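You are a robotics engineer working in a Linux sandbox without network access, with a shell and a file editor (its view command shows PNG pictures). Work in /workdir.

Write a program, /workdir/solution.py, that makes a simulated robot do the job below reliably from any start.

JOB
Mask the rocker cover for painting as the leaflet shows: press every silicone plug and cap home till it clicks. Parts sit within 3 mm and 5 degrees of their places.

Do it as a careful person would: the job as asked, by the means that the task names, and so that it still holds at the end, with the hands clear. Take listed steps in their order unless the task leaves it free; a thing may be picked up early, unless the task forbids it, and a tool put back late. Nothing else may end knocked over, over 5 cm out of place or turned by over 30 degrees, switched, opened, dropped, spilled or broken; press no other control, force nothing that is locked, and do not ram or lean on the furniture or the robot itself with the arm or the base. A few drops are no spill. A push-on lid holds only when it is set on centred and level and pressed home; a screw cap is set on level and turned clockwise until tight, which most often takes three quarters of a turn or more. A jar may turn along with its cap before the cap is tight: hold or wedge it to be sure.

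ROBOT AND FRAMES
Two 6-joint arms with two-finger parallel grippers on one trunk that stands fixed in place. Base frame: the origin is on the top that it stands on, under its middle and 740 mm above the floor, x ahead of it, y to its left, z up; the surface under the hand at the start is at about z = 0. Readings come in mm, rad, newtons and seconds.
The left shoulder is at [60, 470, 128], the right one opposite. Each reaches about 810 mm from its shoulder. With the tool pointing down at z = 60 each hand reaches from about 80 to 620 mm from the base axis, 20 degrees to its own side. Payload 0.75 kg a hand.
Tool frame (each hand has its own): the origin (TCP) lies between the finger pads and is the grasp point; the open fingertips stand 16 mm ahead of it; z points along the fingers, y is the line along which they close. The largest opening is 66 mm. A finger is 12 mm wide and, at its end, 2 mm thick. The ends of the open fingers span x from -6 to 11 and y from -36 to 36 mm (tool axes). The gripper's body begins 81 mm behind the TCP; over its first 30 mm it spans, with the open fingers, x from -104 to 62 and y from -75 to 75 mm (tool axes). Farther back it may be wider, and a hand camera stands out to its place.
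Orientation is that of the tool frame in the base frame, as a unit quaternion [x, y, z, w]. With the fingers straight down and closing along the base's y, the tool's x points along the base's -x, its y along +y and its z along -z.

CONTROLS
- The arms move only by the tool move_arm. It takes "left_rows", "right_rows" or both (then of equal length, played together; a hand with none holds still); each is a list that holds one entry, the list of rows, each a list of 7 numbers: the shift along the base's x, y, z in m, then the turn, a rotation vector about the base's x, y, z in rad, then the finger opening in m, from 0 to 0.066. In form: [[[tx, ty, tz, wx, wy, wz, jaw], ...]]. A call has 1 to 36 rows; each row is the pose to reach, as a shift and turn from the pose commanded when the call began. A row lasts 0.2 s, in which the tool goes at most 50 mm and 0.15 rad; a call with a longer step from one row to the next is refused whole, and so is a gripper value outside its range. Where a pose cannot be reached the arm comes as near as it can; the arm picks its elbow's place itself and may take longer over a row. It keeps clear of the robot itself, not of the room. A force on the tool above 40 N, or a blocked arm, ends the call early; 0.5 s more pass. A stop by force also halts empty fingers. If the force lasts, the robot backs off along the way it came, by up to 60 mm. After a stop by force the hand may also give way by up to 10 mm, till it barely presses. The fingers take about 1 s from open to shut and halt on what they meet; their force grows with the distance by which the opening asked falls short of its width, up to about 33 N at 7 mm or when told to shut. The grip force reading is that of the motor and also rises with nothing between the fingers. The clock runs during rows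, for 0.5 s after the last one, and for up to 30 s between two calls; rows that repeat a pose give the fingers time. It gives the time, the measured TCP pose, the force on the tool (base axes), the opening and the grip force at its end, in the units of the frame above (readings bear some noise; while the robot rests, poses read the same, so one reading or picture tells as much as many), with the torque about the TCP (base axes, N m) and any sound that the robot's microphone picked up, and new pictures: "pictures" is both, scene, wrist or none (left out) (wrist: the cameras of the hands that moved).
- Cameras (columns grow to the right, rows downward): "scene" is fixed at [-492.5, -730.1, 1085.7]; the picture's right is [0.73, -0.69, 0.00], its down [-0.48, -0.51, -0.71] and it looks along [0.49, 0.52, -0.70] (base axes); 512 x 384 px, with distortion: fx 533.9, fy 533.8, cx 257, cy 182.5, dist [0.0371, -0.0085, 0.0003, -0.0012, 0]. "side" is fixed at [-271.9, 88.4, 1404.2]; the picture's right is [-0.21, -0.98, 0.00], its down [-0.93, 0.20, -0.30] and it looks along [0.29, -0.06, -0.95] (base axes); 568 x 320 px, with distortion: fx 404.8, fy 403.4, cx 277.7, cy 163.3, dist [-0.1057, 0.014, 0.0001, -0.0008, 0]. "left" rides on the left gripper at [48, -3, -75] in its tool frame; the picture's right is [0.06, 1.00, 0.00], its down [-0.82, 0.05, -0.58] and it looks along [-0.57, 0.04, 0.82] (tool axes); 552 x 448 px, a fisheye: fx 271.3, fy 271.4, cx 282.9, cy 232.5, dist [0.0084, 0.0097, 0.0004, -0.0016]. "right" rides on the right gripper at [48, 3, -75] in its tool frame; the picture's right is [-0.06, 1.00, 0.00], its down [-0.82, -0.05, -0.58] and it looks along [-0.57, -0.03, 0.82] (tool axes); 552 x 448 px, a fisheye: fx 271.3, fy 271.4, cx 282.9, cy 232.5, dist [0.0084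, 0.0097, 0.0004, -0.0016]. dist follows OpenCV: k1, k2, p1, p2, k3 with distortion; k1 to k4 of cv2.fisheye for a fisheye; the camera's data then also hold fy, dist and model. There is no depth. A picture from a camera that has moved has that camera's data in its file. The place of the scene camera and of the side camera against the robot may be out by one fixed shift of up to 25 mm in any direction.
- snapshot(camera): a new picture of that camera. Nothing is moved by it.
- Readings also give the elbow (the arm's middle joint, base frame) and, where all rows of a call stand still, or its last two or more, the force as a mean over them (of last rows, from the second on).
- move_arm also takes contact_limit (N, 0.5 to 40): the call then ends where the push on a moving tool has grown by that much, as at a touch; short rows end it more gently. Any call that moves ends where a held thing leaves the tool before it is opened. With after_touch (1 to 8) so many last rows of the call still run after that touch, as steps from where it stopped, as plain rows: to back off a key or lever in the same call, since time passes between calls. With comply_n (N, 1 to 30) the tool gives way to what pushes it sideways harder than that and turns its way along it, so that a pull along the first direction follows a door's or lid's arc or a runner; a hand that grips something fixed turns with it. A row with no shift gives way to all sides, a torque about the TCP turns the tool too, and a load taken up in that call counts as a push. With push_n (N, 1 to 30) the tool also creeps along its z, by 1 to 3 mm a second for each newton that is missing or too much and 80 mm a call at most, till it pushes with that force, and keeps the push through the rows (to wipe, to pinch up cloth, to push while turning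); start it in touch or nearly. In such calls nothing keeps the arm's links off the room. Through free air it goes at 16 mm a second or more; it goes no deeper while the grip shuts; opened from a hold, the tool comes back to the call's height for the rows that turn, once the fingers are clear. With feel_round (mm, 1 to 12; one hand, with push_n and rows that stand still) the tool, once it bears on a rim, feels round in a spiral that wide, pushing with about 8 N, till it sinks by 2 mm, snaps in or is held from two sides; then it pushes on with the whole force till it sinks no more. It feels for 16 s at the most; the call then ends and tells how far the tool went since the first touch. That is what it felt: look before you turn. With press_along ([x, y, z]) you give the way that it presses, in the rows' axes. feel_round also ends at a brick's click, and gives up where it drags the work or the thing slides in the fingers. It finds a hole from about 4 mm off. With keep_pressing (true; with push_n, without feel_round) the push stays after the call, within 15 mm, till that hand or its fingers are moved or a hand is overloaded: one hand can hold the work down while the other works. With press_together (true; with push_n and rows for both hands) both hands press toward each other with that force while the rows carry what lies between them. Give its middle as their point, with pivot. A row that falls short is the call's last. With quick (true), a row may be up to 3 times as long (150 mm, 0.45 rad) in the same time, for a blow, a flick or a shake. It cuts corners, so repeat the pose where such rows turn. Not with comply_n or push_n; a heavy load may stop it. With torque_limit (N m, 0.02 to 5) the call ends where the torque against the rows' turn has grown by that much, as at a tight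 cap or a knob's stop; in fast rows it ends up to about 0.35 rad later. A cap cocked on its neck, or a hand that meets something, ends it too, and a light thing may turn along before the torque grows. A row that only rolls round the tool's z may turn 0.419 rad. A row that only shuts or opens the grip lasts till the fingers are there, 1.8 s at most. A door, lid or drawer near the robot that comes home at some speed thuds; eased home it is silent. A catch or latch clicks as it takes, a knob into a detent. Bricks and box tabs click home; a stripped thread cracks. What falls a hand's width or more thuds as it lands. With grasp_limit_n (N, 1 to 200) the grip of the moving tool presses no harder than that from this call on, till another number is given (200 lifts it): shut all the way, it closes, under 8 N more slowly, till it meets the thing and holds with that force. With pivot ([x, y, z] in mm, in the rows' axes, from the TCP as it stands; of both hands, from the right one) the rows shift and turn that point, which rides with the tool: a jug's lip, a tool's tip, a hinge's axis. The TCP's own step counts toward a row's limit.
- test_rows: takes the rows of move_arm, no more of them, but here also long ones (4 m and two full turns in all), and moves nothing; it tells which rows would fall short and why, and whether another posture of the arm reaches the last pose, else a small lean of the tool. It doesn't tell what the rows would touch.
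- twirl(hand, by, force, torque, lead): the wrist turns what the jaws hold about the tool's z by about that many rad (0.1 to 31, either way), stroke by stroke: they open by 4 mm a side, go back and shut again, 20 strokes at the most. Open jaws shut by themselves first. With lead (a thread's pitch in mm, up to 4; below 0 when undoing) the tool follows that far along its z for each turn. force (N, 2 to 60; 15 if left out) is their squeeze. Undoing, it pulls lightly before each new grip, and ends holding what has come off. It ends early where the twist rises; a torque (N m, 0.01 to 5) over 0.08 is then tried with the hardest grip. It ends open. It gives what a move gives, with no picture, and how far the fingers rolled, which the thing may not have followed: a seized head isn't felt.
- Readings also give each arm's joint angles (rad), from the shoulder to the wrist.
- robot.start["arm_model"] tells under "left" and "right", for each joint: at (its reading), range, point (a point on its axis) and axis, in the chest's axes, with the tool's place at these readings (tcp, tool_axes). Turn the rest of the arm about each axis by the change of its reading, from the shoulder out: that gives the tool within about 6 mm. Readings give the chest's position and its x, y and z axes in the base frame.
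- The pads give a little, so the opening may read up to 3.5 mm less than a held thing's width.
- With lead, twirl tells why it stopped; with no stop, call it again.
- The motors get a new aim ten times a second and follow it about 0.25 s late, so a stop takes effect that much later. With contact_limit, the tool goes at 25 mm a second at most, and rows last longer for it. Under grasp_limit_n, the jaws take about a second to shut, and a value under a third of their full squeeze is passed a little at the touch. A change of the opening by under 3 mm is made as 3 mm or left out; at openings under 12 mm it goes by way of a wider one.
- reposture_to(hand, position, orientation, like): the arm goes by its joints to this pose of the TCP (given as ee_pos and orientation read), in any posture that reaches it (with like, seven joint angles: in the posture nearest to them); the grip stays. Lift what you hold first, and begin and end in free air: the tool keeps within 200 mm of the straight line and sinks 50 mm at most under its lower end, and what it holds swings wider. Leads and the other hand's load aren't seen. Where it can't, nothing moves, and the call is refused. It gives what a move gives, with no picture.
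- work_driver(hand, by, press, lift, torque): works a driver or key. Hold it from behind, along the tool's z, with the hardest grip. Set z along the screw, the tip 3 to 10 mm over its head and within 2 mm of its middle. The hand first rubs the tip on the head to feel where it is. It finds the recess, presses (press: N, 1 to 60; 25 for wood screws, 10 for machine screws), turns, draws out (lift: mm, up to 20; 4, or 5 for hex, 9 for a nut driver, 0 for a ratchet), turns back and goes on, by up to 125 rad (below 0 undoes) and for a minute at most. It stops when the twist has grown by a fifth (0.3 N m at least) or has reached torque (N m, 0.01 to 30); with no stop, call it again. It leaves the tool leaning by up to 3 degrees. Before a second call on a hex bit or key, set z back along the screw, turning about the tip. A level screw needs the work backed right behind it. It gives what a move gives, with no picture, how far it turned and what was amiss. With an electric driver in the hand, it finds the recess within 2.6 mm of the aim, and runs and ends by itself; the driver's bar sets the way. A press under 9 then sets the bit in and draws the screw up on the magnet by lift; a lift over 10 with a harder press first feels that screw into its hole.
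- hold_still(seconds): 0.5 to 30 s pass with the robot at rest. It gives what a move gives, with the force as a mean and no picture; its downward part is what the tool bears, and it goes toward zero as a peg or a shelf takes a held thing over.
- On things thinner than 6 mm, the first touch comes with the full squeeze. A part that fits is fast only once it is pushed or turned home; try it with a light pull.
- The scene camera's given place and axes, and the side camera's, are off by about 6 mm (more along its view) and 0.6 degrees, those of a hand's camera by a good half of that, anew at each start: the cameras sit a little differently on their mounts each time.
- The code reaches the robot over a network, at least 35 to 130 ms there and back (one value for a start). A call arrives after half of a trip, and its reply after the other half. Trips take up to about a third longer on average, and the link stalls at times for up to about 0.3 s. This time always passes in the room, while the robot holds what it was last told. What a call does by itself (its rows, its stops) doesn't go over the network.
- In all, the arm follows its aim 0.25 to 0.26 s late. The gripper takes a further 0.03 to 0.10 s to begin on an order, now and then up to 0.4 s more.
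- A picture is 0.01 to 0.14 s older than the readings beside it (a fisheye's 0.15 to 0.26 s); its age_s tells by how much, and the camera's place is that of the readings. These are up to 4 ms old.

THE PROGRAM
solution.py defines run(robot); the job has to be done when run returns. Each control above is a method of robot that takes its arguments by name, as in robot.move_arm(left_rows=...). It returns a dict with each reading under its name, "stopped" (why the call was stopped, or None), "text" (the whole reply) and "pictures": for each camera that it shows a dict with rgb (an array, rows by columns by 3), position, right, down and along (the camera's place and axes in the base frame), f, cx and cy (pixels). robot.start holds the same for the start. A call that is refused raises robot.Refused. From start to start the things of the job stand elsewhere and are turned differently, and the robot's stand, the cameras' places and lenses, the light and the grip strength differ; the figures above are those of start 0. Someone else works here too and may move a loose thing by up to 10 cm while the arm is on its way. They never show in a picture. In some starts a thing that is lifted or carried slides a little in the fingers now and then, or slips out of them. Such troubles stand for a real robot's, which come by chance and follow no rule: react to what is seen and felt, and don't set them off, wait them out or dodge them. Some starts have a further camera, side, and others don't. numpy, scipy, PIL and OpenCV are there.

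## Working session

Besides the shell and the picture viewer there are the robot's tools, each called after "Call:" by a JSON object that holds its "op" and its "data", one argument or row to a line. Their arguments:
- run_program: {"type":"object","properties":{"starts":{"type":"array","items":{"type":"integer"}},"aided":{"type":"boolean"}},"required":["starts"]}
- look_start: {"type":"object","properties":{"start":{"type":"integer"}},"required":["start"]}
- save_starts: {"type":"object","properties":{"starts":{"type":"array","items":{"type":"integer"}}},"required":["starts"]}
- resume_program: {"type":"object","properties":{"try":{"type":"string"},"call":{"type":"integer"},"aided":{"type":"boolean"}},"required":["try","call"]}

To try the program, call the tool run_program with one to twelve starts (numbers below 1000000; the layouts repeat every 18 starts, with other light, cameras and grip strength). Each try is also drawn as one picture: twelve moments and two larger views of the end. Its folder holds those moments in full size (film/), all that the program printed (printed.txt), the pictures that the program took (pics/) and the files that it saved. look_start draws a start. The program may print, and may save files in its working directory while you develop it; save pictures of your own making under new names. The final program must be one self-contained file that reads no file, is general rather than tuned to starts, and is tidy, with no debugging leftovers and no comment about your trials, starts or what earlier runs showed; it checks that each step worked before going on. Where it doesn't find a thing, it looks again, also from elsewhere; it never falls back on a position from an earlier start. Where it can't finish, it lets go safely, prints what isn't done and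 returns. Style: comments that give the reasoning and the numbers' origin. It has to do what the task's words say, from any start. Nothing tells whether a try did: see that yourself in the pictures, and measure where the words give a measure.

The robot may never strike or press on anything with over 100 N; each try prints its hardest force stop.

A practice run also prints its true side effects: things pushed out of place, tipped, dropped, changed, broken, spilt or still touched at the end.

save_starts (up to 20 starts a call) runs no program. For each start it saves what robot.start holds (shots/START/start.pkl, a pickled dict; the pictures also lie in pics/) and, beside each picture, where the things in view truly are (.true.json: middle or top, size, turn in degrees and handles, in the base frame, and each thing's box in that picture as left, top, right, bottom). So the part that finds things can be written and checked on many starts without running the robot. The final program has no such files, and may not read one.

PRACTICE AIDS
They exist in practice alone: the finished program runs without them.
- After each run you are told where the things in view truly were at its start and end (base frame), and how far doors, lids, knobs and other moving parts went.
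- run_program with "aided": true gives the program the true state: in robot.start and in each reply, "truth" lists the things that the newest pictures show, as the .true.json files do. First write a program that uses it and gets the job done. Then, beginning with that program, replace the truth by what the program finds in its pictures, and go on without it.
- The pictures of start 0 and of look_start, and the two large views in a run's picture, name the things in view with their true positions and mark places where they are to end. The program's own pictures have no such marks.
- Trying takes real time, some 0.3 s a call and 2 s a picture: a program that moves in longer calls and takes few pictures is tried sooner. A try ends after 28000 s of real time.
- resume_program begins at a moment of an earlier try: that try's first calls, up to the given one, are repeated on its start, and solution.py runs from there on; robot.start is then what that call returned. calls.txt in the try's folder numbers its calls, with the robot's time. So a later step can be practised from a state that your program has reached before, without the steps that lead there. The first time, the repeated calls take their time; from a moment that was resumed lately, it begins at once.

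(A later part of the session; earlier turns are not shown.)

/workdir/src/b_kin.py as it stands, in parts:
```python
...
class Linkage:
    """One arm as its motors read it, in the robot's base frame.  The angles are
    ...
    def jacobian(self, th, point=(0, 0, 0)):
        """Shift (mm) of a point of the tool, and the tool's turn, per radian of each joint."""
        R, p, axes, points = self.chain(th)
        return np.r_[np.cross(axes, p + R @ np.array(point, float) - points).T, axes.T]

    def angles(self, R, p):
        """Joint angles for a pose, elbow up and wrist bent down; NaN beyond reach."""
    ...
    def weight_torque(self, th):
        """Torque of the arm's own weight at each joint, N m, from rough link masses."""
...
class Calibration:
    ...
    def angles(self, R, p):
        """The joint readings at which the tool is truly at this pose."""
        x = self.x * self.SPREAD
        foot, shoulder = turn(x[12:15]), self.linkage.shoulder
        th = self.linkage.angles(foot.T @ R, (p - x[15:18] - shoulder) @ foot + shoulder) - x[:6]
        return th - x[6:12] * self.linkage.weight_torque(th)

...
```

```bash
cd /workdir; cat src/a_base.py src/b_kin.py
```

```text
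import itertools
from dataclasses import dataclass

import cv2
import numpy as np
from scipy.spatial.transform import Rotation

# ---------------------------------------------------------------------------
# The things of the job.  Lengths are in mm.  All places are given in the
# cover's frame: origin under its middle on the bench, x away from the robot,
# y to the left (toward the filler neck), z up.  The sizes were measured in
# calibrated close pictures.
# ---------------------------------------------------------------------------
UP = np.array([0.0, 0.0, 1.0])


@dataclass(frozen=True)
class Kind:
    """A sort of part, and the places on the cover that take it."""
    name: str
    cap: bool          # a cap goes over a pin, a plug into a bore
    length: float
    r_tip: float       # radius of the end that goes first
    r_top: float       # radius of the end that is pressed on
    chamfer: float     # of that top end
    tint: tuple        # weights of R, G, B that set its colour off from the bench
    r_fit: float       # radius of the bore or of the pin
    r_boss: float      # radius of the boss round the bore, or of the pad under the pin
    z_boss: float      # height of that boss or pad
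    z_mouth: float     # height at which part and place meet: the bore's rim, the pin's end
    z_home: float      # height of the part's tip once it is home
    places: tuple


YELLOW = Kind("yellow filler plug", False, 32, 14.0, 18.5, 0.5, (0.3, 0.8, -1.5),
              16.0, 20.5, 55.5, 55.5, 41.0, ((-44, 120),))
RED = Kind("red well plug", False, 32, 10.0, 14.5, 0.5, (1.0, -1.6, 0.2),
           12.0, 16.5, 55.3, 55.3, 41.0, ((0, 80), (0, 0), (0, -80)))
BLUE = Kind("blue thread plug", False, 30, 3.8, 8.0, 0.5, (-1.0, -0.3, 1.1),
            5.4, 10.0, 54.4, 54.4, 43.0, ((0, -132), (-48, -120), (-48, -40), (-48, 40)))
ORANGE = Kind("orange stub cap", True, 26, 9.0, 9.0, 1.5, (1.2, -0.4, -1.6),
              5.55, 10.1, 46.4, 67.0, 46.4, ((48, -85), (48, -130)))
GREEN = Kind("green stud cap", True, 24, 6.0, 6.0, 1.2, (-1.1, 1.5, -0.4),
             2.75, 7.1, 46.4, 64.0, 46.4, ((50, 122), (4, 134), (48, 45), (48, -35)))
KINDS = (YELLOW, RED, BLUE, ORANGE, GREEN)      # the order of the leaflet's steps 2 to 6
PLACES = [(kind, xy) for kind in KINDS for xy in kind.places]
FLANGE = np.array([86.0, 170.0, 4.5])           # half width, half length, height
DECK = np.array([73.0, 157.0, 44.0])            # the same of the cover's raised body
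BOARD_TOP = 12.0


# ---------------------------------------------------------------------------
# Small geometry
# ---------------------------------------------------------------------------
def unit(v):
    return v / (np.linalg.norm(v, axis=-1, keepdims=True) + 1e-12)


def turn(rotvec):
    return Rotation.from_rotvec(rotvec).as_matrix()


def turn_between(R_to, R_from):
    """Rotation vector, in the outer frame, that takes R_from to R_to."""
    return Rotation.from_matrix(R_to @ np.swapaxes(R_from, -1, -2)).as_rotvec()


def about(axis, angle):
    """Rotations by the given angles about the x (0), y (1) or z (2) axis."""
    c, s = np.cos(angle), np.sin(angle)
    i, j = (axis + 1) % 3, (axis + 2) % 3
    R = np.zeros(np.shape(angle) + (3, 3))
    R[..., axis, axis] = 1
    R[..., i, i] = R[..., j, j] = c
    R[..., j, i], R[..., i, j] = s, -s
    return R


def apply(R, v):
    return np.einsum("...ij,...j->...i", R, v)


def across(axis):
    """Two unit vectors square to the axis and to each other."""
    u = unit(np.cross(axis, np.eye(3)[np.argmin(np.abs(axis))]))
    return u, np.cross(axis, u)


def hand_axes(heading, lean):
    """Tool axes of a hand whose camera looks toward `heading`.  With no lean the
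    fingers point straight down; a positive lean swings them toward the heading,
    which lowers the camera, and a negative one lowers the bracket opposite."""
    return about(2, heading) @ about(1, np.pi - lean)


def gauss_newton(residual, x, steps, delta=1e-4):
    """Least squares.  `residual` gives (values, their robust scales); a value
    beyond its scale counts ever less.  Returns x and its information matrix."""
    x = np.array(x, float)
    for _ in range(steps):
        r, scale = residual(x)
        jac = np.stack([(residual(x + e)[0] - r) / delta for e in np.eye(len(x)) * delta], 1)
        w = 1 / (1 + (r / scale) ** 2)
        info = jac.T @ (jac * w[:, None])
        x -= np.linalg.solve(info + 1e-9 * np.eye(len(x)), jac.T @ (w * r))
    return x, info


def with_prior(values, scale, prior):
    """Joins measured residuals and prior ones, which are never discounted."""
    return (np.r_[values, prior],
            np.r_[np.broadcast_to(scale, len(values)), np.full(len(prior), np.inf)])


# ---------------------------------------------------------------------------
# Kinematics and their calibration
# ---------------------------------------------------------------------------
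JOINTS = [0, 1, 3, 4, 5, 6]        # of the seven readings, the third is no joint
JOINT_AXES = (2, 1, 1, 2, 1, 2)    # with the arm straight up: z, y, y, z, y, z


class Linkage:
    """One arm as its motors read it, in the robot's base frame.  The angles are
    signed so that both arms have the same formulas."""

    def __init__(self, model, chest):
        R, t, axes, points = np.eye(3), np.array(chest, float), [], []
        for j in JOINTS:                                   # unwind the model to all zeros
            axis, point = unit(np.array(model["axis"][j])), np.array(model["point"][j])
            axes.append(R @ axis)
            points.append(R @ point + t)
            back = turn(-model["at"][j] * axis)
            t, R = t + R @ (point - back @ point), R @ back
        self.sign = np.sign([a[k] for a, k in zip(axes, JOINT_AXES)])
        self.limits = np.sort(np.array(model["range"])[JOINTS] * self.sign[:, None], 1)
        self.shoulder = points[1]
        self.upper = (points[2] - points[1]) * [1, 0, 1]
        self.fore = points[4][2] - points[2][2]
        self.hand = (R @ model["tcp"] + t)[2] - points[4][2]

    def chain(self, th):
        """Tool axes, TCP, and each joint's axis and a point on it."""
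        R, axes, frames = np.eye(3), [], []
        for j, k in enumerate(JOINT_AXES):
            R = R @ about(k, th[..., j])
            axes.append(R[..., k])
            frames.append(R)
        shoulder = np.broadcast_to(self.shoulder, axes[0].shape)
        elbow = shoulder + frames[1] @ self.upper
        wrist = elbow + frames[2][..., 2] * self.fore
        points = [shoulder, shoulder, elbow, wrist, wrist, wrist]
        return R, wrist + R[..., 2] * self.hand, np.stack(axes, -2), np.stack(points, -2)

    def pose(self, th):
        return self.chain(th)[:2]

    def jacobian(self, th, point=(0, 0, 0)):
        """Shift (mm) of a point of the tool, and the tool's turn, per radian of each joint."""
        R, p, axes, points = self.chain(th)
        return np.r_[np.cross(axes, p + R @ np.array(point, float) - points).T, axes.T]

    def angles(self, R, p):
        """Joint angles for a pose, elbow up and wrist bent down; NaN beyond reach."""
        w = p - R[..., 2] * self.hand - self.shoulder
        upper, crank = np.linalg.norm(self.upper), np.arctan2(self.upper[0], self.upper[2])
        out = np.hypot(w[..., 0], w[..., 1])
        cos = (out ** 2 + w[..., 2] ** 2 - upper ** 2 - self.fore ** 2) / (2 * upper * self.fore)
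        bend = np.arccos(np.where(np.abs(cos) < 1, cos, np.nan))
        th0 = np.arctan2(w[..., 1], w[..., 0])
        th1 = (np.arctan2(out, w[..., 2]) - crank
               - np.arctan2(self.fore * np.sin(bend), upper + self.fore * np.cos(bend)))
        th2 = bend + crank
        W = np.swapaxes(about(2, th0) @ about(1, th1 + th2), -1, -2) @ R
        return np.stack([th0, th1, th2, np.arctan2(W[..., 1, 2], W[..., 0, 2]),
                         np.arccos(np.clip(W[..., 2, 2], -1, 1)),
                         np.arctan2(W[..., 2, 1], -W[..., 2, 0])], -1)

    def weight_torque(self, th):
        """Torque of the arm's own weight at each joint, N m, from rough link masses."""
        R, p, axes, points = self.chain(th)
        shoulder, elbow, wrist = points[..., 1, :], points[..., 2, :], points[..., 4, :]
        masses = ((0.8, 0.25 * shoulder + 0.75 * elbow, 2), (1.1, 0.5 * (elbow + wrist), 3),
                  (1.0, p + R @ np.array([-15.0, 0, -120]), 6))
        torque = np.zeros(th.shape)
        for kg, centre, joints in masses:
            moment = np.cross(centre[..., None, :] - points, -9.81e-3 * kg * UP)
            torque[..., :joints] += (moment * axes).sum(-1)[..., :joints]
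        return torque


class Calibration:
    """Where the tool truly is, in the cover's frame, for given joint readings.

    The readings are degrees off, but in an orderly way: each joint has a zero
    error and bends under weight, and the arm's foot stands somewhere relative to
    the cover.  Every picture that shows the cover refines these numbers."""

    # Prior spreads: zero errors (rad), bending (rad per N m), the foot's turn (rad)
    # and shift (mm), and what the fingers' outline leaves open of the camera's mount.
    SPREAD = np.r_[[0.05] * 6, 1e-6, 0.002, 0.004, 0.015, 0.015, 1e-6,
                   0.008, 0.008, 0.2, 200, 200, 4, [0.003] * 3, [0.3] * 3]
    # What this model cannot explain in one picture (play in the gears): rad, mm.
    SLACK = np.r_[[0.003] * 3, [0.6] * 3]

    def __init__(self, linkage):
        self.linkage = linkage
        self.x = np.zeros(len(self.SPREAD))
        self.mount = None          # the camera's axes and place in the tool frame
        self.sightings = []

    def tool(self, th, x=None):
        x = (self.x if x is None else x) * self.SPREAD
        R, p = self.linkage.pose(th + x[:6] + x[6:12] * self.linkage.weight_torque(th))
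        foot = turn(x[12:15])
        return foot @ R, (p - self.linkage.shoulder) @ foot.T + self.linkage.shoulder + x[15:18]

    def camera_in_tool(self, x=None):
        x = (self.x if x is None else x) * self.SPREAD
        return turn(x[18:21]) @ self.mount[0], self.mount[1] + x[21:24]

    def camera(self, th, x=None):
        (R, p), (Rm, pm) = self.tool(th, x), self.camera_in_tool(x)
        return R @ Rm, p + R @ pm

    def angles(self, R, p):
        """The joint readings at which the tool is truly at this pose."""
        x = self.x * self.SPREAD
        foot, shoulder = turn(x[12:15]), self.linkage.shoulder
        th = self.linkage.angles(foot.T @ R, (p - x[15:18] - shoulder) @ foot + shoulder) - x[:6]
        return th - x[6:12] * self.linkage.weight_torque(th)

    def add(self, th, R, p, covariance):
        whiten = np.linalg.cholesky(np.linalg.inv(covariance + np.diag(self.SLACK ** 2))).T
        self.sightings.append((th, R, p, whiten))
        th, R, p, whiten = map(np.array, zip(*self.sightings))

        def residual(x):
            Rc, pc = self.camera(th, x)
            return with_prior(apply(whiten, np.c_[turn_between(Rc, R), pc - p]).ravel(), 4.0, x)

        if len(self.sightings) == 1:       # the first one tells where the cover is at all
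            self.x[15:17] += (p[0] - self.camera(th[0])[1])[:2] / self.SPREAD[15:17]
        self.x = gauss_newton(residual, self.x, 8 if len(th) < 8 else 2)[0]
```

```bash
cd /workdir; cat src/c_view.py src/d_cover.py
```

```text
# ---------------------------------------------------------------------------
# Pictures of the hand cameras
# ---------------------------------------------------------------------------
# One finger in the tool frame, with y counted outward from its tip's inner face.
# The three sharp edges of its outline, each with the dark side on its right:
FINGER_EDGES = np.array([[[16.9, 21.9, -28.5], [8.4, 3.4, 13.9]],
                         [[5.0, 0.0, 17.5], [-1.2, -0.1, 17.2]],
                         [[-3.5, 0.4, 13.4], [-23.3, 5.9, -40.7]]])
# Its two convex pieces, the wedge and the knuckle behind it:
FINGER_PIECES = (np.array([[7.4, 0, 17.6], [-3.3, 0, 17.3], [7.7, 1.9, 17.5], [18, 24.2, -33.6],
                           [16, 6.8, -35], [-27, 6.9, -51], [-27, 8, -57], [10, 30, -57]]),
                 np.array([[16, 6.8, -35], [18, 24.2, -33.6], [24, 6.6, -42], [27, 7, -50],
                           [27, 24, -44], [28, 24, -54], [18, 8, -66], [18, 26, -66],
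                           [-20, 7, -56], [-20, 7, -72]]))
GREY, WARM = (1 / 3, 1 / 3, 1 / 3), (1.0, 1.0, -2.0)


def both_fingers(points, jaw):
    shifted = points + [0, jaw / 2, 0]
    return shifted, shifted * [1, -1, 1]


class View:
    """A fisheye picture with the pose (R, p) from which it was taken."""

    def __init__(self, picture, th, jaw):
        self.rgb = picture["rgb"]
        self.focal = np.array([picture["f"], picture["fy"]])
        self.centre = np.array([picture["cx"], picture["cy"]])
        self.dist = np.r_[np.array(picture["dist"])[::-1], 1.0]
        self.th, self.jaw = th, jaw
        self.R, self.p = np.eye(3), np.zeros(3)
        self.hidden = np.zeros(self.rgb.shape[:2], np.uint8)
        self.smooth = cv2.GaussianBlur(self.rgb.astype(np.float32), (0, 0), 0.7)

    def project(self, points, R=None, p=None):
        c = (points - (self.p if p is None else p)) @ (self.R if R is None else R)
        r = np.hypot(c[..., 0], c[..., 1]) + 1e-9
        angle = np.arctan2(r, c[..., 2])
        bent = angle * np.polyval(self.dist, angle ** 2)
        return self.centre + self.focal * c[..., :2] * (bent / r)[..., None]

    def rays(self, pixels):
        xy = (pixels - self.centre) / self.focal
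        bent = np.linalg.norm(xy, axis=-1) + 1e-9
        angle = bent
        for _ in range(5):
            angle = bent / np.polyval(self.dist, angle ** 2)
        c = np.concatenate([xy * (np.sin(angle) / bent)[..., None], np.cos(angle)[..., None]], -1)
        return c @ self.R.T

    def on_plane(self, pixels, z):
        rays = self.rays(pixels)
        return self.p + rays * ((z - self.p[2]) / np.minimum(rays[..., 2], -1e-3))[..., None]

    def sample(self, image, pixels, outside=0):
        at = pixels.astype(np.float32)
        flat = at.ndim == 2
        at = at[:, None] if flat else at
        how = cv2.INTER_NEAREST if image.dtype == np.uint8 else cv2.INTER_CUBIC
        values = cv2.remap(image, at[..., 0], at[..., 1], how, borderValue=outside)
        return values[:, 0] if flat else values

    def paint(self, mask, points, R=None, p=None):
        """Fills the outline of a convex body; its edges are cut up, as the lens bends them."""
        a, b = np.triu_indices(len(points), 1)
        t = np.linspace(0, 1, 5)[:, None, None]
        pixels = self.project((points[a] * t + points[b] * (1 - t)).reshape(-1, 3), R, p)
        cv2.fillConvexPoly(mask, cv2.convexHull(np.round(pixels).astype(np.int32)), 1)

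    def hide_fingers(self, mount):
        rows, cols = np.indices(self.hidden.shape)
        mask = (np.hypot(cols - self.centre[0], rows - self.centre[1]) > 295).astype(np.uint8)
        for piece in FINGER_PIECES:
            for finger in both_fingers(piece, self.jaw):
                self.paint(mask, finger, *mount)
        self.hidden = cv2.dilate(mask, np.ones((3, 3), np.uint8))

    def edge_normals(self, points, outward, along, R=None, p=None):
        """Pixels of points on edges, and unit normals that point to the edges' outer side."""
        pixels = self.project(points, R, p)
        t = self.project(points + 0.01 * along, R, p) - pixels
        normals = unit(np.c_[-t[:, 1], t[:, 0]])
        side = ((self.project(points + 0.01 * outward, R, p) - pixels) * normals).sum(1)
        return pixels, normals * np.where(side < 0, -1, 1)[:, None]

    def find_edges(self, pixels, normals, tints, reach):
        """Along each normal, where the tinted picture falls most steeply (to a
        fraction of a pixel), and by how much per pixel: zero if hidden or absent."""
        s = np.arange(-reach - 1, reach + 1.01, 0.5)
        line = pixels[:, None] + normals[:, None] * s[:, None]
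        profile = (self.sample(self.smooth, line) * np.asarray(tints)[..., None, :]).sum(-1)
        fall = profile[:, :-2] - profile[:, 2:]
        k = (fall[:, 1:-1] * (1 - 0.3 * (s[2:-2] / reach) ** 2)).argmax(1) + 1
        i = np.arange(len(k))
        a, b, c = fall[i, k - 1], fall[i, k], fall[i, k + 1]
        offset = s[k + 1] + 0.5 * np.clip((a - c) / (2 * (a - 2 * b + c) - 1e-6), -1, 1)
        covered = self.sample(self.hidden, line, 1) * (np.abs(s - offset[:, None]) <= 1.5)
        seen = ~covered.any(1) & (b >= 0.97 * np.maximum(a, c))
        return pixels + normals * offset[:, None], np.where(seen, np.maximum(b, 0), 0)

    def best_shift(self, pixels, normals, tints, reach):
        """The common shift of all these edges that fits the picture best."""
        steps = np.arange(-reach, reach + 0.1, 1.5)
        shifts = np.stack(np.meshgrid(steps, steps), -1).reshape(-1, 2)
        at = pixels[:, None] + shifts
        fall = self.sample(self.smooth, at - normals[:, None]) - self.sample(self.smooth, at + normals[:, None])
        fall = (fall * np.asarray(tints)[..., None, :]).sum(-1) * (1 - self.sample(self.hidden, at, 1))
        score = np.tanh(fall / 25).sum(0) * (1 - 0.15 * (shifts ** 2).sum(1) / reach ** 2)
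        return shifts[score.argmax()]


def fit_mount(views, R, p):
    """The camera's true pose in the tool frame, from the outline of the fingers,
    starting at the stated pose, which is some 3 mm and 0.3 degrees off."""
    t = np.linspace(0, 1, 12)[:, None, None]
    points = (FINGER_EDGES[:, 0] * t + FINGER_EDGES[:, 1] * (1 - t)).reshape(-1, 3)
    along = np.tile(FINGER_EDGES[:, 1] - FINGER_EDGES[:, 0], (12, 1))
    outward = np.tile([[1.0, 0.5, 0.5], [0, -1, 1], [-1, -1, 0]], (12, 1))
    along, outward = (np.r_[v, v * [1, -1, 1]] for v in (along, outward))
    spread = np.r_[[0.004] * 3, [3.0] * 3]
    x = np.zeros(6)
    for reach in (26, 16, 8, 4, 2):
        found = []
        for view in views:
            edge = np.concatenate(both_fingers(points, view.jaw))
            pixels, normals = view.edge_normals(edge, outward, along, turn(x[:3]) @ R, p + x[3:])
            target, strength = view.find_edges(pixels, normals, -np.array(GREY), reach)
            found.append((view, edge, target, normals * (strength > 10)[:, None]))

        def residual(x):
            off = [((v.project(e, turn(x[:3]) @ R, p + x[3:]) - t) * n).sum(1) for v, e, t, n in found]
            return with_prior(np.concatenate(off), 0.25 * reach, x / spread)

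        x = gauss_newton(residual, x, 3, 1e-5)[0]
    return turn(x[:3]) @ R, p + x[3:]


# ---------------------------------------------------------------------------
# Finding the cover, and so the camera's own true pose
# ---------------------------------------------------------------------------
def dark_bores(view):
    """Outlines of dark ellipses that have a bright, colourless rim."""
    grey = view.smooth.mean(2)
    found = []
    for level in range(30, 200, 10):
        contours = cv2.findContours((grey < level).astype(np.uint8), cv2.RETR_LIST, cv2.CHAIN_APPROX_NONE)[0]
        for contour in contours:
            if not 12 <= len(contour) < 400 or cv2.contourArea(contour, True) > 0:
                continue
            centre, (a, b), _ = cv2.fitEllipse(contour)
            if not (a > 0.3 * b and abs(cv2.contourArea(contour) / (np.pi * a * b / 4 + 1e-6) - 1) < 0.08):
                continue
            outline = contour[:, 0].astype(float)
            out = unit(outline - centre)
            rim = view.sample(view.smooth, outline + out * max(2, 0.08 * b))
            contrast = np.percentile(rim.mean(1), 20) / (view.sample(grey, outline - 1.5 * out).mean() + 5)
            if contrast > 1.3 and rim[:, 0].mean() < 1.3 * rim[:, 2].mean():
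                found.append((contrast, np.array(centre), outline + 0.5 * out))
    kept = []
    for _, centre, outline in sorted(found, key=lambda f: -f[0]):
        if all(np.linalg.norm(centre - c) > len(o) / 12 + 3 for c, o in kept):
            kept.append((centre, outline))
    return [outline for _, outline in kept]


def search_cover(view):
    """Matches the pattern of the open bores, wherever the cover lies.  Only the
    view's height and tilt must be roughly right.  Sets its pose; says if it could."""
    bores = [(kind, xy) for kind, xy in PLACES if not kind.cap]
    model = np.array([complex(*xy) for _, xy in bores])
    centres, radii = [], []
    for outline in dark_bores(view):
        if view.rays(outline)[:, 2].max() < -0.25:
            flat = view.on_plane(outline, 55.0)
            centres.append((flat.max(0) + flat.min(0)) / 2)
            radii.append(np.linalg.norm(flat - centres[-1], axis=1).mean())
    if len(centres) < 5:
        return False
    centres = np.array(centres)
    seen = centres[:, 0] + 1j * centres[:, 1]
    alike = np.abs(np.log(np.array(radii)[:, None] / [kind.r_fit for kind, _ in bores])) < 0.4
    best, pairs = 0, []
    for (i, a), (j, b) in itertools.combinations(np.argwhere(alike), 2):
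        if i == j or a == b:
            continue
        similarity = (seen[i] - seen[j]) / (model[a] - model[b])
        if abs(np.log(abs(similarity))) < 0.25:
            miss = np.abs(seen[:, None] - seen[i] - similarity * (model - model[a])) + 1e3 * ~alike
            score = np.maximum(0, 1 - miss.min(0) / 18).sum()
            if score > best:
                best, angle = score, np.angle(similarity)
                pairs = [(miss[:, m].argmin(), m) for m in range(len(model)) if miss[:, m].min() < 18]
    if len(pairs) < 5:
        return False
    i, m = np.array(pairs).T
    points = np.c_[model[m].real, model[m].imag, np.full(len(m), 55.0)]
    pixels = view.project(centres[i])
    R = about(2, -angle) @ view.R
    p = about(2, -angle) @ (view.p - centres[i].mean(0)) + points.mean(0)

    def residual(x):
        off = view.project(points, turn(x[:3]) @ R, p + x[3:]) - pixels
        return with_prior(off.ravel(), 2.0, x / np.r_[[0.1] * 3, [30] * 3])

    x = gauss_newton(residual, np.zeros(6), 10, 1e-5)[0]
    if (np.abs(residual(x)[0][:-6]).reshape(-1, 2).max(1) < 1.5).sum() < 5:
        return False
    view.R, view.p = turn(x[:3]) @ R, p + x[3:]
    return True


def cover_edges(eye, filled):
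    """Points on the cover's edges that can be seen from `eye`, each with its outward
    and along directions and the tint that falls across it.  `filled` holds the
    places that have a part on them."""
    edges, posts = [], []

    def add(points, outward, along, tint):
        edges.append(np.broadcast_arrays(points, outward, along, np.array(tint, float)))

    def ring(centre, radius, count, tint):
        a = np.arange(count) * 2 * np.pi / count
        out = np.c_[np.cos(a), np.sin(a), 0 * a]
        add(centre + radius * out, out, np.cross(UP, out), tint)

    for kind, xy in PLACES:
        foot = np.r_[xy, 0.0]
        count = 24 if kind.r_boss > 12 else 12
        ring(foot + kind.z_boss * UP, kind.r_boss, count, GREY)
        posts.append((*xy, kind.r_boss - 0.5, kind.z_boss - 0.5))
        if (kind, xy) in filled:
            posts.append((*xy, kind.r_top + 1.5, kind.z_home + kind.length + 4))
        elif not kind.cap:
            ring(foot + kind.z_boss * UP, kind.r_fit, count, -np.array(GREY))
        else:
            toward = (eye - foot) * [1, 1, 0]
            facing = np.arctan2(toward[1], toward[0])
            graze = np.arccos(min(1, kind.r_fit / np.linalg.norm(toward)))
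            heights = np.linspace(kind.z_boss + 4, kind.z_mouth - 3, 4)[:, None]
            for a in (facing - graze, facing + graze):
                out = np.array([np.cos(a), np.sin(a), 0])
                add(foot + kind.r_fit * out + heights * UP, out, UP, WARM)
            posts.append((*xy, kind.r_fit - 0.5, kind.z_mouth))
    for axis, side in itertools.product((0, 1), (-1, 1)):
        out, along = side * np.eye(3)[axis], np.eye(3)[1 - axis]
        if eye @ out > DECK[axis]:                      # else the body may hide the flange
            t = np.linspace(-1, 1, 12)[:, None] * (FLANGE[1 - axis] - 25)
            z = FLANGE[2] if eye @ out < FLANGE[axis] else 0.0
            add(out * FLANGE[axis] + t * along + z * UP, out, along, -0.6 * np.array(WARM))
    points, outward, along, tints = (np.concatenate(e) for e in zip(*edges))

    posts, sight = np.array(posts), eye - points
    offset = posts[None, :, :2] - points[:, None, :2]
    t = (offset * sight[:, None, :2]).sum(-1) / ((sight[:, :2] ** 2).sum(-1)[:, None] + 1e-9)
    t_top = (posts[:, 3] - points[:, 2:]) / np.maximum(sight[:, 2:], 1e-6)
    gap = np.linalg.norm(offset - np.clip(t, 0, np.clip(t_top, 0, 1))[..., None] * sight[:, None, :2], axis=-1)
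    seen = ~((gap < posts[:, 2]) & (t_top > 0)).any(1)
    seen &= (unit(sight)[:, 2] > 0.2) | (along[:, 2] > 0.5)      # no rims seen edge on
    return points[seen], outward[seen], along[seen], tints[seen]


def track_cover(view, filled, spread=(0.012, 2.5), reach=12):
    """Corrects the view's pose by the cover's edges.  `spread` tells how far off
    (rad, mm) it may be.  Returns the covariance of what the edges alone tell, or
    None, leaving the pose as it was, if too few of them fit."""
    points, outward, along, tints = cover_edges(view.p, filled)
    pixels, normals = view.edge_normals(points, outward, along)
    use = (view.sample(view.hidden, pixels, 1) == 0) if len(points) else []
    if np.sum(use) < 30:
        return None
    points, outward, along, tints = points[use], outward[use], along[use], tints[use]
    shift = view.best_shift(pixels[use], normals[use], tints, reach)
    R, p, x = view.R, view.p, np.zeros(6)
    spread = np.repeat(spread, 3)
    noise = 0.6                          # pixels; neighbouring points err together, so more than seen
    for search in (4, 3, 2, 2):
        pixels, normals = view.edge_normals(points, outward, along, turn(x[:3]) @ R, p + x[3:])
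        target, strength = view.find_edges(pixels + shift, normals, tints, search)
        weight = np.where(strength > 4, np.minimum(1, strength / 12), 0) / noise
        shift = 0

        def residual(x):
            off = ((view.project(points, turn(x[:3]) @ R, p + x[3:]) - target) * normals).sum(1)
            return with_prior(off * weight, 0.25 * search / noise, x / spread)

        x, info = gauss_newton(residual, x, 3, 1e-5)
    fitting = (weight > 0) & (np.abs(residual(x)[0][:-6]) < 0.7 * weight)
    view.cover_fit = (int(fitting.sum()), len(points))
    if fitting.sum() < max(25, 0.5 * len(points)):
        return None
    view.R, view.p = turn(x[:3]) @ R, p + x[3:]
    return np.linalg.inv(info - np.diag(0.99 / spread ** 2))
```

```bash
cd /workdir; cat dev/lib.py dev/t1.py dev/explib.py dev/mont.py dev/geo.py dev/e4.py
```

```text
import glob,pickle,sys
for _f in sorted(glob.glob('/workdir/src/[a-y]_*.py')): exec(compile(open(_f).read(),_f,'exec'))
np.set_printoptions(precision=2,suppress=True,linewidth=170)
from mont import mont
from lib import *
import geo,time
st,V=geo.views('../runs/003_start7')
for h in ('left','right'):
    lk=Linkage(st['arm_model'][h],st['chest position']); cal=Calibration(lk); print(lk.sign,lk.upper,lk.fore,lk.hand,lk.limits.T)
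    vs=[]
    for v in V:
        if v['hand']!=h: continue
        d=v['d']; R=Rotation.from_quat(d[h+'_orientation']).as_matrix(); p=np.array(d[h+'_ee_pos']); th=lk.angles(R,p)
        assert np.abs(th-np.array(d[h+'_joint angles'])[JOINTS]*lk.sign).max()<0.02,(th,d[h+'_joint angles'])
        w=View(v['pic'],th,d[h+'_grip_width']); w.i=v['i']; vs.append(w)
        Rc,pc=geo.campose(v['pic']); m=(R.T@Rc,R.T@(pc-p))
    cal.mount=fit_mount(vs[:3],*m); print('mount',cal.mount[1]-m[1],turn_between(cal.mount[0],m[0])*57.3)
    for w in vs[1:]:
        t0=time.time(); w.hide_fingers(cal.mount); w.R,w.p=R0,p0=cal.camera(w.th)
        if len(cal.sightings)<3:
            if not search_cover(w): print(w.i,'no search'); continue
        cov=track_cover(w,set())
        if cov is None: print(w.i,'lost',getattr(w,'cover_fit',0)); continue
        cal.add(w.th,w.R,w.p,cov); R1,p1=cal.camera(w.th)
        print(w.i,w.cover_fit,'pre',turn_between(w.R,R0)*57.3,w.p-p0,'post',turn_between(w.R,R1)*57.3,w.p-p1,'sd',np.sqrt(np.diag(cov))*np.repeat([57.3,1],3),'%.2f'%(time.time()-t0))
    x=cal.x*cal.SPREAD; print('off',x[:6]*57.3,'flex',x[6:12]*57.3,'foot',x[12:15]*57.3,x[15:18],'mount',x[18:21]*57.3,x[21:])
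import numpy as np, pickle, time, os
from scipy.spatial.transform import Rotation as Rot
DOWN = np.array([[-1.,0,0],[0,1,0],[0,0,-1]])
def Rz(a): return Rot.from_euler('z',a,degrees=True).as_matrix()
def Ry(a): return Rot.from_euler('y',a,degrees=True).as_matrix()
def ori(yaw,pitch=0):
    # pitch>0: tool +x (camera side) goes down
    return Rz(yaw)@DOWN@Ry(-pitch)
LOG=[]
class Arm:
    def __init__(s,robot,h):
        s.r=robot; s.h=h; s.take(robot.start); s.cp=s.p.copy(); s.cR=s.R.copy(); s.jaw=s.w
    def take(s,d):
        s.d=d; s.p=np.array(d[s.h+'_ee_pos'],float); s.R=Rot.from_quat(d[s.h+'_orientation']).as_matrix(); s.w=min(66,d[s.h+'_grip_width'])
        s.f=np.array(d[s.h+'_ft_force'])
    def rows(s,dp,dR,jaw,step=40,rstep=0.13,hold=0):
        rv=Rot.from_matrix(dR).as_rotvec()
        n=int(max(1,np.ceil(np.linalg.norm(dp)/step),np.ceil(np.linalg.norm(rv)/rstep)))
        return [[*(dp*k/n/1000),*(rv*k/n),jaw/1000] for k in list(range(1,n+1))+[n]*hold]
    def go(s,p,R=None,jaw=None,pic=False,tag='',step=40,hold=0,**kw):
        p=np.array(p,float); R=s.cR if R is None else R
        if jaw is not None: s.jaw=jaw
        rows=s.rows(p-s.cp,R@s.cR.T,s.jaw,step=step,hold=hold)
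        rows=[[float(x) for x in r] for r in rows]
        if pic: kw['pictures']='wrist' if pic is True else pic
        t0=time.time()
        d=s.r.move_arm(**{s.h+'_rows':[rows]},**kw)
        s.cp=p; s.cR=R; s.take(d)
        e=Rot.from_matrix(s.R@R.T).as_rotvec()*57.3
        print(tag,s.h,'t',d['t'],'cmd',p.round(1),'err',(s.p-p).round(1),e.round(1),'f',s.f,'w',s.w,d[s.h+'_finger_force'],d['stopped'],'real %.1f'%(time.time()-t0))
        LOG.append(dict(tag=tag,hand=s.h,cp=p,cR=R,d=d))
        return d
def save(robot):
    pickle.dump(dict(start=robot.start,log=LOG),open('log.pkl','wb'))
import sys
from PIL import Image, ImageDraw
def mont(files,out,cols=3,scale=1.0,crop=None):
    ims=[Image.open(f).convert('RGB') if isinstance(f,str) else Image.fromarray(f) for f in files]
    if crop: ims=[i.crop(crop) for i in ims]
    ims=[i.resize((int(i.width*scale),int(i.height*scale)),Image.BICUBIC) for i in ims]
    w=max(i.width for i in ims); h=max(i.height for i in ims)
    W=Image.new('RGB',(w*min(cols,len(ims)),h*((len(ims)+cols-1)//cols)))
    for k,i in enumerate(ims):
        W.paste(i,((k%cols)*w,(k//cols)*h))
        if isinstance(files[k],str): ImageDraw.Draw(W).text(((k%cols)*w+3,(k//cols)*h+3),files[k].split('/')[-1],fill=(255,0,255))
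    W.save(out)
if __name__=='__main__':
    mont(sys.argv[4:],sys.argv[1],int(sys.argv[2]),float(sys.argv[3]))
import numpy as np, cv2, pickle
from scipy.spatial.transform import Rotation as Rot
from scipy.optimize import least_squares
from scipy import ndimage as ndi
def proj(pic,Pc):
    k=pic['dist']; x,y,z=Pc[...,0],Pc[...,1],Pc[...,2]
    r=np.hypot(x,y)+1e-9; th=np.arctan2(r,z); t2=th*th
    s=th*(1+t2*(k[0]+t2*(k[1]+t2*(k[2]+t2*k[3]))))/r
    return np.stack([pic['cx']+pic['f']*s*x,pic['cy']+pic['fy']*s*y],-1)
def unproj(pic,uv):
    k=pic['dist']; x=(uv[...,0]-pic['cx'])/pic['f']; y=(uv[...,1]-pic['cy'])/pic['fy']
    rd=np.hypot(x,y)+1e-9; th=rd.copy()
    for _ in range(6):
        t2=th*th; th=rd/(1+t2*(k[0]+t2*(k[1]+t2*(k[2]+t2*k[3]))))
    s=np.sin(th)/rd
    return np.stack([s*x,s*y,np.cos(th)],-1)
def campose(pic):
    R=np.stack([pic['right'],pic['down'],pic['along']],1).astype(float)
    U,_,V=np.linalg.svd(R)
    return U@V,np.array(pic['position'],float)
def views(run):
    L=pickle.load(open(run+'/log.pkl','rb')); out=[]
    for i,e in enumerate(L['log']):
        d=e['d']
        if e['hand'] in d.get('pictures',{}):
            out.append(dict(i=i,hand=e['hand'],pic=d['pictures'][e['hand']],d=d,tag=e.get('tag'),e=e))
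    return L['start'],out
def run(robot):
    L=Arm(robot,'left'); R=Arm(robot,'right')
    try:
        R.go([300,-420,150],ori(0,-20),hold=2)
        for w in (66,50,35,20,10,0,66): R.go([300,-420,150],jaw=w,pic=True,hold=6,tag='jaw')
        R.go([363,-313,40],ori(30,0),pic=True,hold=2,tag='green')
        R.go([363,-313,40],ori(115-90,35),pic=True,hold=2,tag='green')
        R.go([363,-313,40],ori(115,35),pic=True,hold=2,tag='green')
        R.go([363,-313,40],ori(-65,35),pic=True,hold=2,tag='green')
        R.go([300,-250,90],ori(0,0),hold=2)
        R.go([232,-186,60],ori(85,30),pic=True,hold=2,tag='orange')
        R.go([232,-186,60],ori(0,0),pic=True,hold=2,tag='orange')
        R.go([232,-186,60],ori(-85,0),pic=True,hold=2,tag='orange')
        R.go([300,-150,200],ori(0,0),hold=2)
        L.go([300,300,250],ori(-90,0),hold=2)
        L.go([300,-10,200],ori(-90,50),hold=2,pic=True,tag='hand')
        R.go([300,-150,200],ori(90,0),hold=2)
        L.go([300,-10,199],ori(-90,50),hold=2,pic=True,tag='hand')
        R.go([300,-150,200],ori(90,0),jaw=10,hold=5)
        L.go([300,-10,198],ori(-90,50),hold=2,pic=True,tag='hand')
        R.go([300,-150,200],ori(0,0),hold=2)
        L.go([300,-10,197],ori(-90,50),hold=2,pic=True,tag='hand')
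        L.go([300,300,250],ori(-90,0),hold=2)
        L.go([386,259,60],ori(-30,0),pic=True,hold=2,tag='red')
        L.go([336,235,70],ori(-60,-20),pic=True,hold=2,tag='blue')
        L.go([240,390,70],ori(-30,0),pic=True,hold=2,tag='blue')
        L.go([180,370,80],ori(-30,-20),pic=True,hold=2,tag='yellow')
        L.go([400,420,150],ori(0,-20),hold=2)
        for w in (66,50,35,20,10,0,66): L.go([400,420,150],jaw=w,pic=True,hold=6,tag='jaw')
    finally:
        save(robot)
```

View /workdir/start0/pics/000_scene.png

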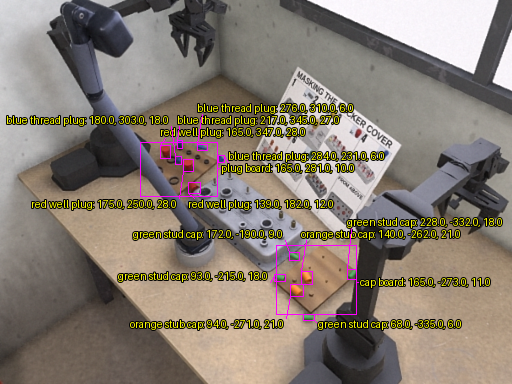

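```bash
cd /workdir/dev; sed -i 's/^        assert np.abs.*$/        pass/' t1.py; python t1.py
```

```text
[-1.  1.  1. -1.  1. -1.] [ 59.61  -0.   300.06] 299.9840776275539 199.70925355257532 [[-3.05 -1.82  0.03 -3.05 -1.83 -3.05]
 [ 3.05  1.22  3.11  3.05  2.2   3.05]]
mount [-0.46 -1.03  1.86] [ 0.16 -0.21 -0.3 ]
2 no search
3 (302, 403) pre [0.12 5.51 3.97] [-264.94  -30.59    4.02] post [-0.    0.03  0.  ] [ 0.03 -0.    0.03] sd [0.06 0.14 0.04 0.4  0.13 0.25] 0.13
4 (221, 265) pre [-0.44 -0.31 -0.2 ] [ 0.22  0.38 -1.24] post [-0.13  0.02 -0.02] [ 0.26  0.33 -0.26] sd [0.13 0.2  0.05 0.63 0.37 0.33] 0.11
5 (267, 303) pre [ 0.26  0.13 -0.42] [-0.1  -0.46  0.4 ] post [ 0.08  0.04 -0.26] [-0.04 -0.3   0.23] sd [0.08 0.17 0.03 0.49 0.23 0.21] 0.13
6 (241, 274) pre [ 0.34 -0.18  0.03] [ 0.12  0.8  -1.37] post [ 0.05 -0.08  0.02] [ 0.    0.31 -0.54] sd [0.09 0.25 0.04 0.81 0.28 0.33] 0.08
7 (216, 269) pre [-0.41  0.09 -0.1 ] [-1.21 -0.7   0.33] post [-0.12  0.02 -0.03] [-0.93 -0.34 -0.13] sd [0.07 0.16 0.05 0.41 0.15 0.31] 0.08
8 (287, 330) pre [-0.08 -0.17  0.22] [-0.52  1.32 -0.53] post [-0.06 -0.14  0.17] [-0.19  0.89 -0.31] sd [0.08 0.21 0.03 0.64 0.28 0.17] 0.08
9 (254, 309) pre [ 0.09 -0.15  0.09] [ 0.23 -0.55  1.22] post [ 0.08 -0.1   0.08] [ 0.05 -0.39  0.75] sd [0.08 0.15 0.03 0.41 0.21 0.2 ] 0.08
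10 (340, 400) pre [0.38 0.29 0.12] [ 1.07 -0.95  1.17] post [0.21 0.18 0.06] [ 0.37 -0.23  0.48] sd [0.06 0.16 0.02 0.46 0.22 0.11] 0.04
11 (318, 360) pre [-0.06 -0.24 -0.17] [-0.64 -0.1  -0.14] post [-0.05 -0.17 -0.14] [-0.44 -0.09 -0.11] sd [0.06 0.15 0.02 0.4  0.19 0.08] 0.04
12 (207, 237) pre [0.05 0.13 0.03] [ 0.88  0.03 -0.38] post [0.03 0.14 0.02] [ 0.74  0.02 -0.26] sd [0.09 0.29 0.04 0.92 0.33 0.17] 0.04
13 (220, 267) pre [-0.1   0.02 -0.02] [-0.77 -0.01 -0.17] post [-0.06 -0.01 -0.01] [-0.58 -0.02 -0.13] sd [0.07 0.13 0.04 0.31 0.19 0.19] 0.04
14 (214, 241) pre [-1.55 -1.25  1.35] [-1.34  5.85  1.76] post [-1.4  -1.16  1.23] [-1.5  5.7  0.9] sd [0.18 0.27 0.04 0.82 0.56 0.2 ] 0.04
15 (157, 179) pre [ 0.6  -0.16  0.01] [-0.38 -0.94 -0.55] post [ 0.5  -0.15  0.01] [-0.39 -0.75 -0.27] sd [0.16 0.19 0.04 0.44 0.36 0.19] 0.03
16 (174, 200) pre [ 0.65 -0.06 -0.26] [-1.33  1.61 -3.78] post [ 0.56 -0.08 -0.2 ] [-0.98  1.06 -3.21] sd [0.18 0.22 0.04 0.57 0.46 0.22] 0.03
17 (197, 264) pre [ 0.14 -0.63 -0.44] [-0.92  0.23 -1.51] post [ 0.06 -0.42 -0.32] [-0.7   0.06 -0.96] sd [0.07 0.17 0.04 0.35 0.18 0.22] 0.04
18 (286, 338) pre [-0.   -0.35 -0.04] [ 0.09  0.07 -0.43] post [-0.01 -0.3  -0.04] [ 0.07  0.07 -0.32] sd [0.06 0.16 0.03 0.45 0.19 0.2 ] 0.04
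19 (163, 218) pre [0.09 0.17 0.4 ] [-0.32 -0.49 -0.34] post [0.08 0.11 0.3 ] [-0.31 -0.4  -0.26] sd [0.09 0.12 0.05 0.22 0.24 0.17] 0.03
20 (187, 260) pre [-0.26 -0.07 -0.66] [ 1.68 -5.21  0.05] post [-0.19 -0.1  -0.63] [ 1.07 -4.88 -0.15] sd [0.14 0.22 0.07 0.87 0.39 0.8 ] 0.04
21 lost (14, 118)
22 (109, 153) pre [ 0.03 -0.2  -0.18] [-0.32  0.29 -0.01] post [ 0.02 -0.15 -0.16] [-0.17  0.25 -0.  ] sd [0.22 0.22 0.13 0.72 0.56 0.84] 0.03
off [ 0.08  0.69  0.09 -3.92  3.24 -1.47] flex [ 0.   -0.03 -0.04  0.79  0.26  0.  ] foot [-0.65  0.17  1.22] [-258.25  -35.86    2.52] mount [ 0.19 -0.17  0.01] [ 0.19 -0.08 -0.18]
[1. 1. 1. 1. 1. 1.] [ 59.52  -0.   299.99] 300.0372931302292 199.82600281124917 [[-3.05 -1.82  0.03 -3.05 -1.83 -3.05]
 [ 3.05  1.22  3.11  3.05  2.2   3.05]]
mount [ 1.65 -1.15 -0.93] [-0.2  -0.1   0.31]
25 no search
26 no search
27 no search
29 (269, 314) pre [ 0.49  0.09 -0.45] [-271.27  -40.      0.55] post [ 0. -0. -0.] [-0.01 -0.   -0.  ] sd [0.07 0.25 0.04 0.81 0.22 0.3 ] 0.15
30 (352, 403) pre [-0.13 -0.06 -0.16] [-0.4   1.67 -0.05] post [-0.06 -0.01 -0.09] [-0.1   0.7  -0.03] sd [0.05 0.13 0.03 0.38 0.12 0.2 ] 0.13
31 (264, 284) pre [0.29 0.32 0.03] [ 0.9   1.44 -0.73] post [0.06 0.02 0.01] [-0.16  0.3  -0.11] sd [0.1  0.2  0.04 0.62 0.3  0.29] 0.15
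32 (279, 313) pre [-0.1  -0.31  0.06] [-1.11  1.19 -0.45] post [-0.05 -0.17  0.04] [-0.69  0.69 -0.23] sd [0.07 0.15 0.03 0.44 0.21 0.21] 0.08
33 (271, 295) pre [-0.09 -0.3  -0.22] [ 0.36  0.24 -0.79] post [-0.01 -0.13 -0.07] [ 0.17  0.13 -0.35] sd [0.08 0.21 0.03 0.69 0.26 0.28] 0.08
34 (273, 316) pre [ 0.17  0.03 -0.13] [-0.43  0.67 -0.53] post [ 0.08 -0.   -0.08] [-0.38  0.31 -0.27] sd [0.06 0.13 0.04 0.35 0.13 0.28] 0.08
35 (269, 307) pre [ 0.2  -0.33 -0.14] [-0.7  -1.07 -0.22] post [ 0.14 -0.27 -0.09] [-0.38 -0.52 -0.27] sd [0.1  0.21 0.03 0.66 0.32 0.2 ] 0.08
36 (257, 308) pre [-0.1  -0.1   0.02] [-0.46  0.77  0.21] post [-0.07 -0.08  0.02] [-0.34  0.54  0.13] sd [0.08 0.14 0.03 0.38 0.21 0.19] 0.04
37 (286, 332) pre [ 0.24 -0.12  0.2 ] [0.25 1.01 0.54] post [ 0.19 -0.1   0.13] [0.03 0.54 0.26] sd [0.08 0.16 0.03 0.43 0.22 0.16] 0.04
38 (249, 306) pre [-0.11 -0.48  0.41] [-0.95 -0.22 -1.6 ] post [-0.04 -0.28  0.26] [-0.62  0.02 -1.04] sd [0.05 0.14 0.03 0.28 0.16 0.18] 0.04
39 (297, 325) pre [-0.06 -0.45 -0.01] [ 0.26 -0.08 -1.14] post [-0.04 -0.36 -0.  ] [ 0.18 -0.1  -0.9 ] sd [0.06 0.15 0.03 0.42 0.22 0.15] 0.04
40 (162, 255) pre [ 0.12  0.27 -0.52] [-0.05  0.47 -0.18] post [ 0.03  0.22 -0.31] [-0.33  0.31 -0.12] sd [0.06 0.1  0.06 0.23 0.15 0.22] 0.04
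41 (125, 152) pre [ 0.29 -0.23  0.11] [ 0.23 -1.08  0.2 ] post [ 0.26 -0.19  0.11] [ 0.13 -1.   -0.03] sd [0.27 0.23 0.09 0.63 0.65 0.45] 0.03
42 (128, 166) pre [ 0.09 -0.14  0.03] [-0.45 -0.08 -0.1 ] post [ 0.08 -0.13  0.03] [-0.39 -0.08 -0.11] sd [0.16 0.17 0.07 0.4  0.29 0.26] 0.03
43 (127, 168) pre [0.16 0.24 0.18] [-0.15  0.46  0.84] post [0.12 0.21 0.15] [-0.04  0.34  0.65] sd [0.17 0.19 0.07 0.44 0.33 0.25] 0.03
44 (97, 166) pre [0.01 0.03 0.23] [-0.17 -0.11 -0.12] post [0.01 0.02 0.19] [-0.11 -0.08 -0.06] sd [0.13 0.13 0.08 0.23 0.26 0.2 ] 0.03
45 (181, 225) pre [0.05 0.02 0.  ] [ 0.31 -0.26  0.24] post [0.04 0.02 0.  ] [ 0.27 -0.24  0.2 ] sd [0.11 0.15 0.05 0.31 0.28 0.21] 0.04
46 lost (76, 184)
off [-0.01  0.7  -0.23  0.14 -0.67  0.35] flex [ 0.   -0.02  0.02  0.82  0.4   0.  ] foot [ 0.03 -0.21 -0.14] [-273.44  -40.21    2.62] mount [-0.11 -0.24  0.02] [ 0.1  -0.05 -0.13]
```

```bash
cd /workdir/dev; cat > k1.py <<'EOF'
from lib import *
for h in ('left','right'):
    E=[];T=[];TH=[]
    for run in ('003','004','005','006'):
        L=pickle.load(open(f'../runs/{run}_start7/log.pkl','rb')); st=L['start']
        lk=Linkage(st['arm_model'][h],st['chest position'])
        for e in L['log']:
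            if e['hand']!=h or 'cR' not in e: continue
            d=e['d']
            if 'out of reach' in d['text']: break
            R=Rotation.from_quat(d[h+'_orientation']).as_matrix(); p=np.array(d[h+'_ee_pos'])
            th=lk.angles(R,p); thc=lk.angles(e['cR'],e['cp'])
            J=lk.jacobian(th); tau=J[:3].T@np.array(d[h+'_ft_force'])/1000+J[3:].T@np.array(d[h+'_wrist_torque'])
            if np.abs(thc-th).max()<0.05: E.append(thc-th);T.append(tau);TH.append(th)
    E=np.array(E);T=np.array(T);TH=np.array(TH); W=lk.weight_torque(TH)
    print(h,len(E))
    for j in range(6):
        A=np.c_[E[:,j],np.ones(len(E)),W[:,j]]
        c=np.linalg.lstsq(A,T[:,j],rcond=None)[0]; r=T[:,j]-A@c
        print(j,'K,off,w',c,'res',r.std().round(3),'tau range',np.percentile(T[:,j],[5,95]),'E mrad',np.percentile(E[:,j],[5,25,50,75,95])*1e3)
print(d['text'])
EOF
python k1.py
```

```text
left 90
0 K,off,w [-31.59   0.     0.  ] res 0.35 tau range [-0.48  0.61] E mrad [-6.11 -3.29 -1.55  1.74  5.3 ]
1 K,off,w [-40.65  -0.94   0.15] res 1.142 tau range [-1.56  2.42] E mrad [-22.66  -5.5    4.89  12.06  16.75]
2 K,off,w [-225.8     5.2    -1.55] res 1.586 tau range [-3.55  4.26] E mrad [-23.68 -14.4   -9.61  -3.78   3.71]
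3 K,off,w [-19.38   0.11   0.59] res 0.173 tau range [-0.26  0.36] E mrad [-2.02  2.06  4.24  6.26 13.01]
4 K,off,w [ 4.37  0.47 -3.46] res 1.298 tau range [-2.21  2.59] E mrad [-10.3   -0.4    3.4    7.1   10.88]
5 K,off,w [-3.64  0.    1.18] res 0.03 tau range [-0.05  0.05] E mrad [-10.13  -3.21  -1.16   1.51   4.64]
right 52
0 K,off,w [-20.17   0.05   0.  ] res 0.336 tau range [-0.71  0.35] E mrad [ 0.95  7.23  9.52 11.15 16.52]
1 K,off,w [-66.85  -1.06   0.22] res 1.061 tau range [-1.92  2.7 ] E mrad [-15.61   0.78  17.84  23.18  28.43]
2 K,off,w [-92.96   2.78  -0.69] res 1.88 tau range [-3.09  3.96] E mrad [-11.72  -5.86  -2.24  11.47  25.58]
3 K,off,w [-0.56 -0.02  0.01] res 0.1 tau range [-0.15  0.16] E mrad [-48.25 -42.28 -34.26 -14.76  -5.71]
4 K,off,w [10.88 -0.16  0.18] res 1.38 tau range [-2.25  2.37] E mrad [-30.32 -21.28 -16.45  -8.22  -1.58]
5 K,off,w [ 0.45  0.   -0.48] res 0.043 tau range [-0.06  0.07] E mrad [ 0.18 11.33 31.58 41.62 45.93]
t: 30.4
left_ee_pos: [351.2, 381.4, 299.8]
left_orientation: [0.0, 1.0, 0.001, -0.003]
left_ft_force: [1.1, -0.1, 0.5]
left_wrist_torque: [-0.02, 0.1, 0.03]
left_grip_width: 66.1
left_finger_force: 0.1
left_joint angles: [0.295, -0.152, 0.0, 1.503, 0.002, 1.801, 0.293]
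left_elbow: [72.9, 466.2, 434.0]
right_ee_pos: [359.4, -315.4, 49.3]
right_orientation: [0.934, 0.174, -0.304, 0.069]
right_ft_force: [-11.6, -6.1, 0.7]
right_wrist_torque: [0.13, -0.2, -0.05]
right_grip_width: 66.1
right_finger_force: 0.2
right_joint angles: [0.459, 0.501, 0.0, 1.602, 0.03, 1.672, -3.06]
right_elbow: [236.0, -383.0, 361.9]
right hand out of reach, approached as far as the arm can: row 13 (row 13: joint 6 at its end (1 is at the shoulder); short by 1.0 mm and 0.122 rad)
right joints allow a turn about the tool's z of: [6.109, 0.0]
chest position: [0.1, -0.1, 128.0]
chest axes: [[1.0, 0.0, 0.0], [0.0, 1.0, 0.0], [0.0, 0.0, 1.0]]
```

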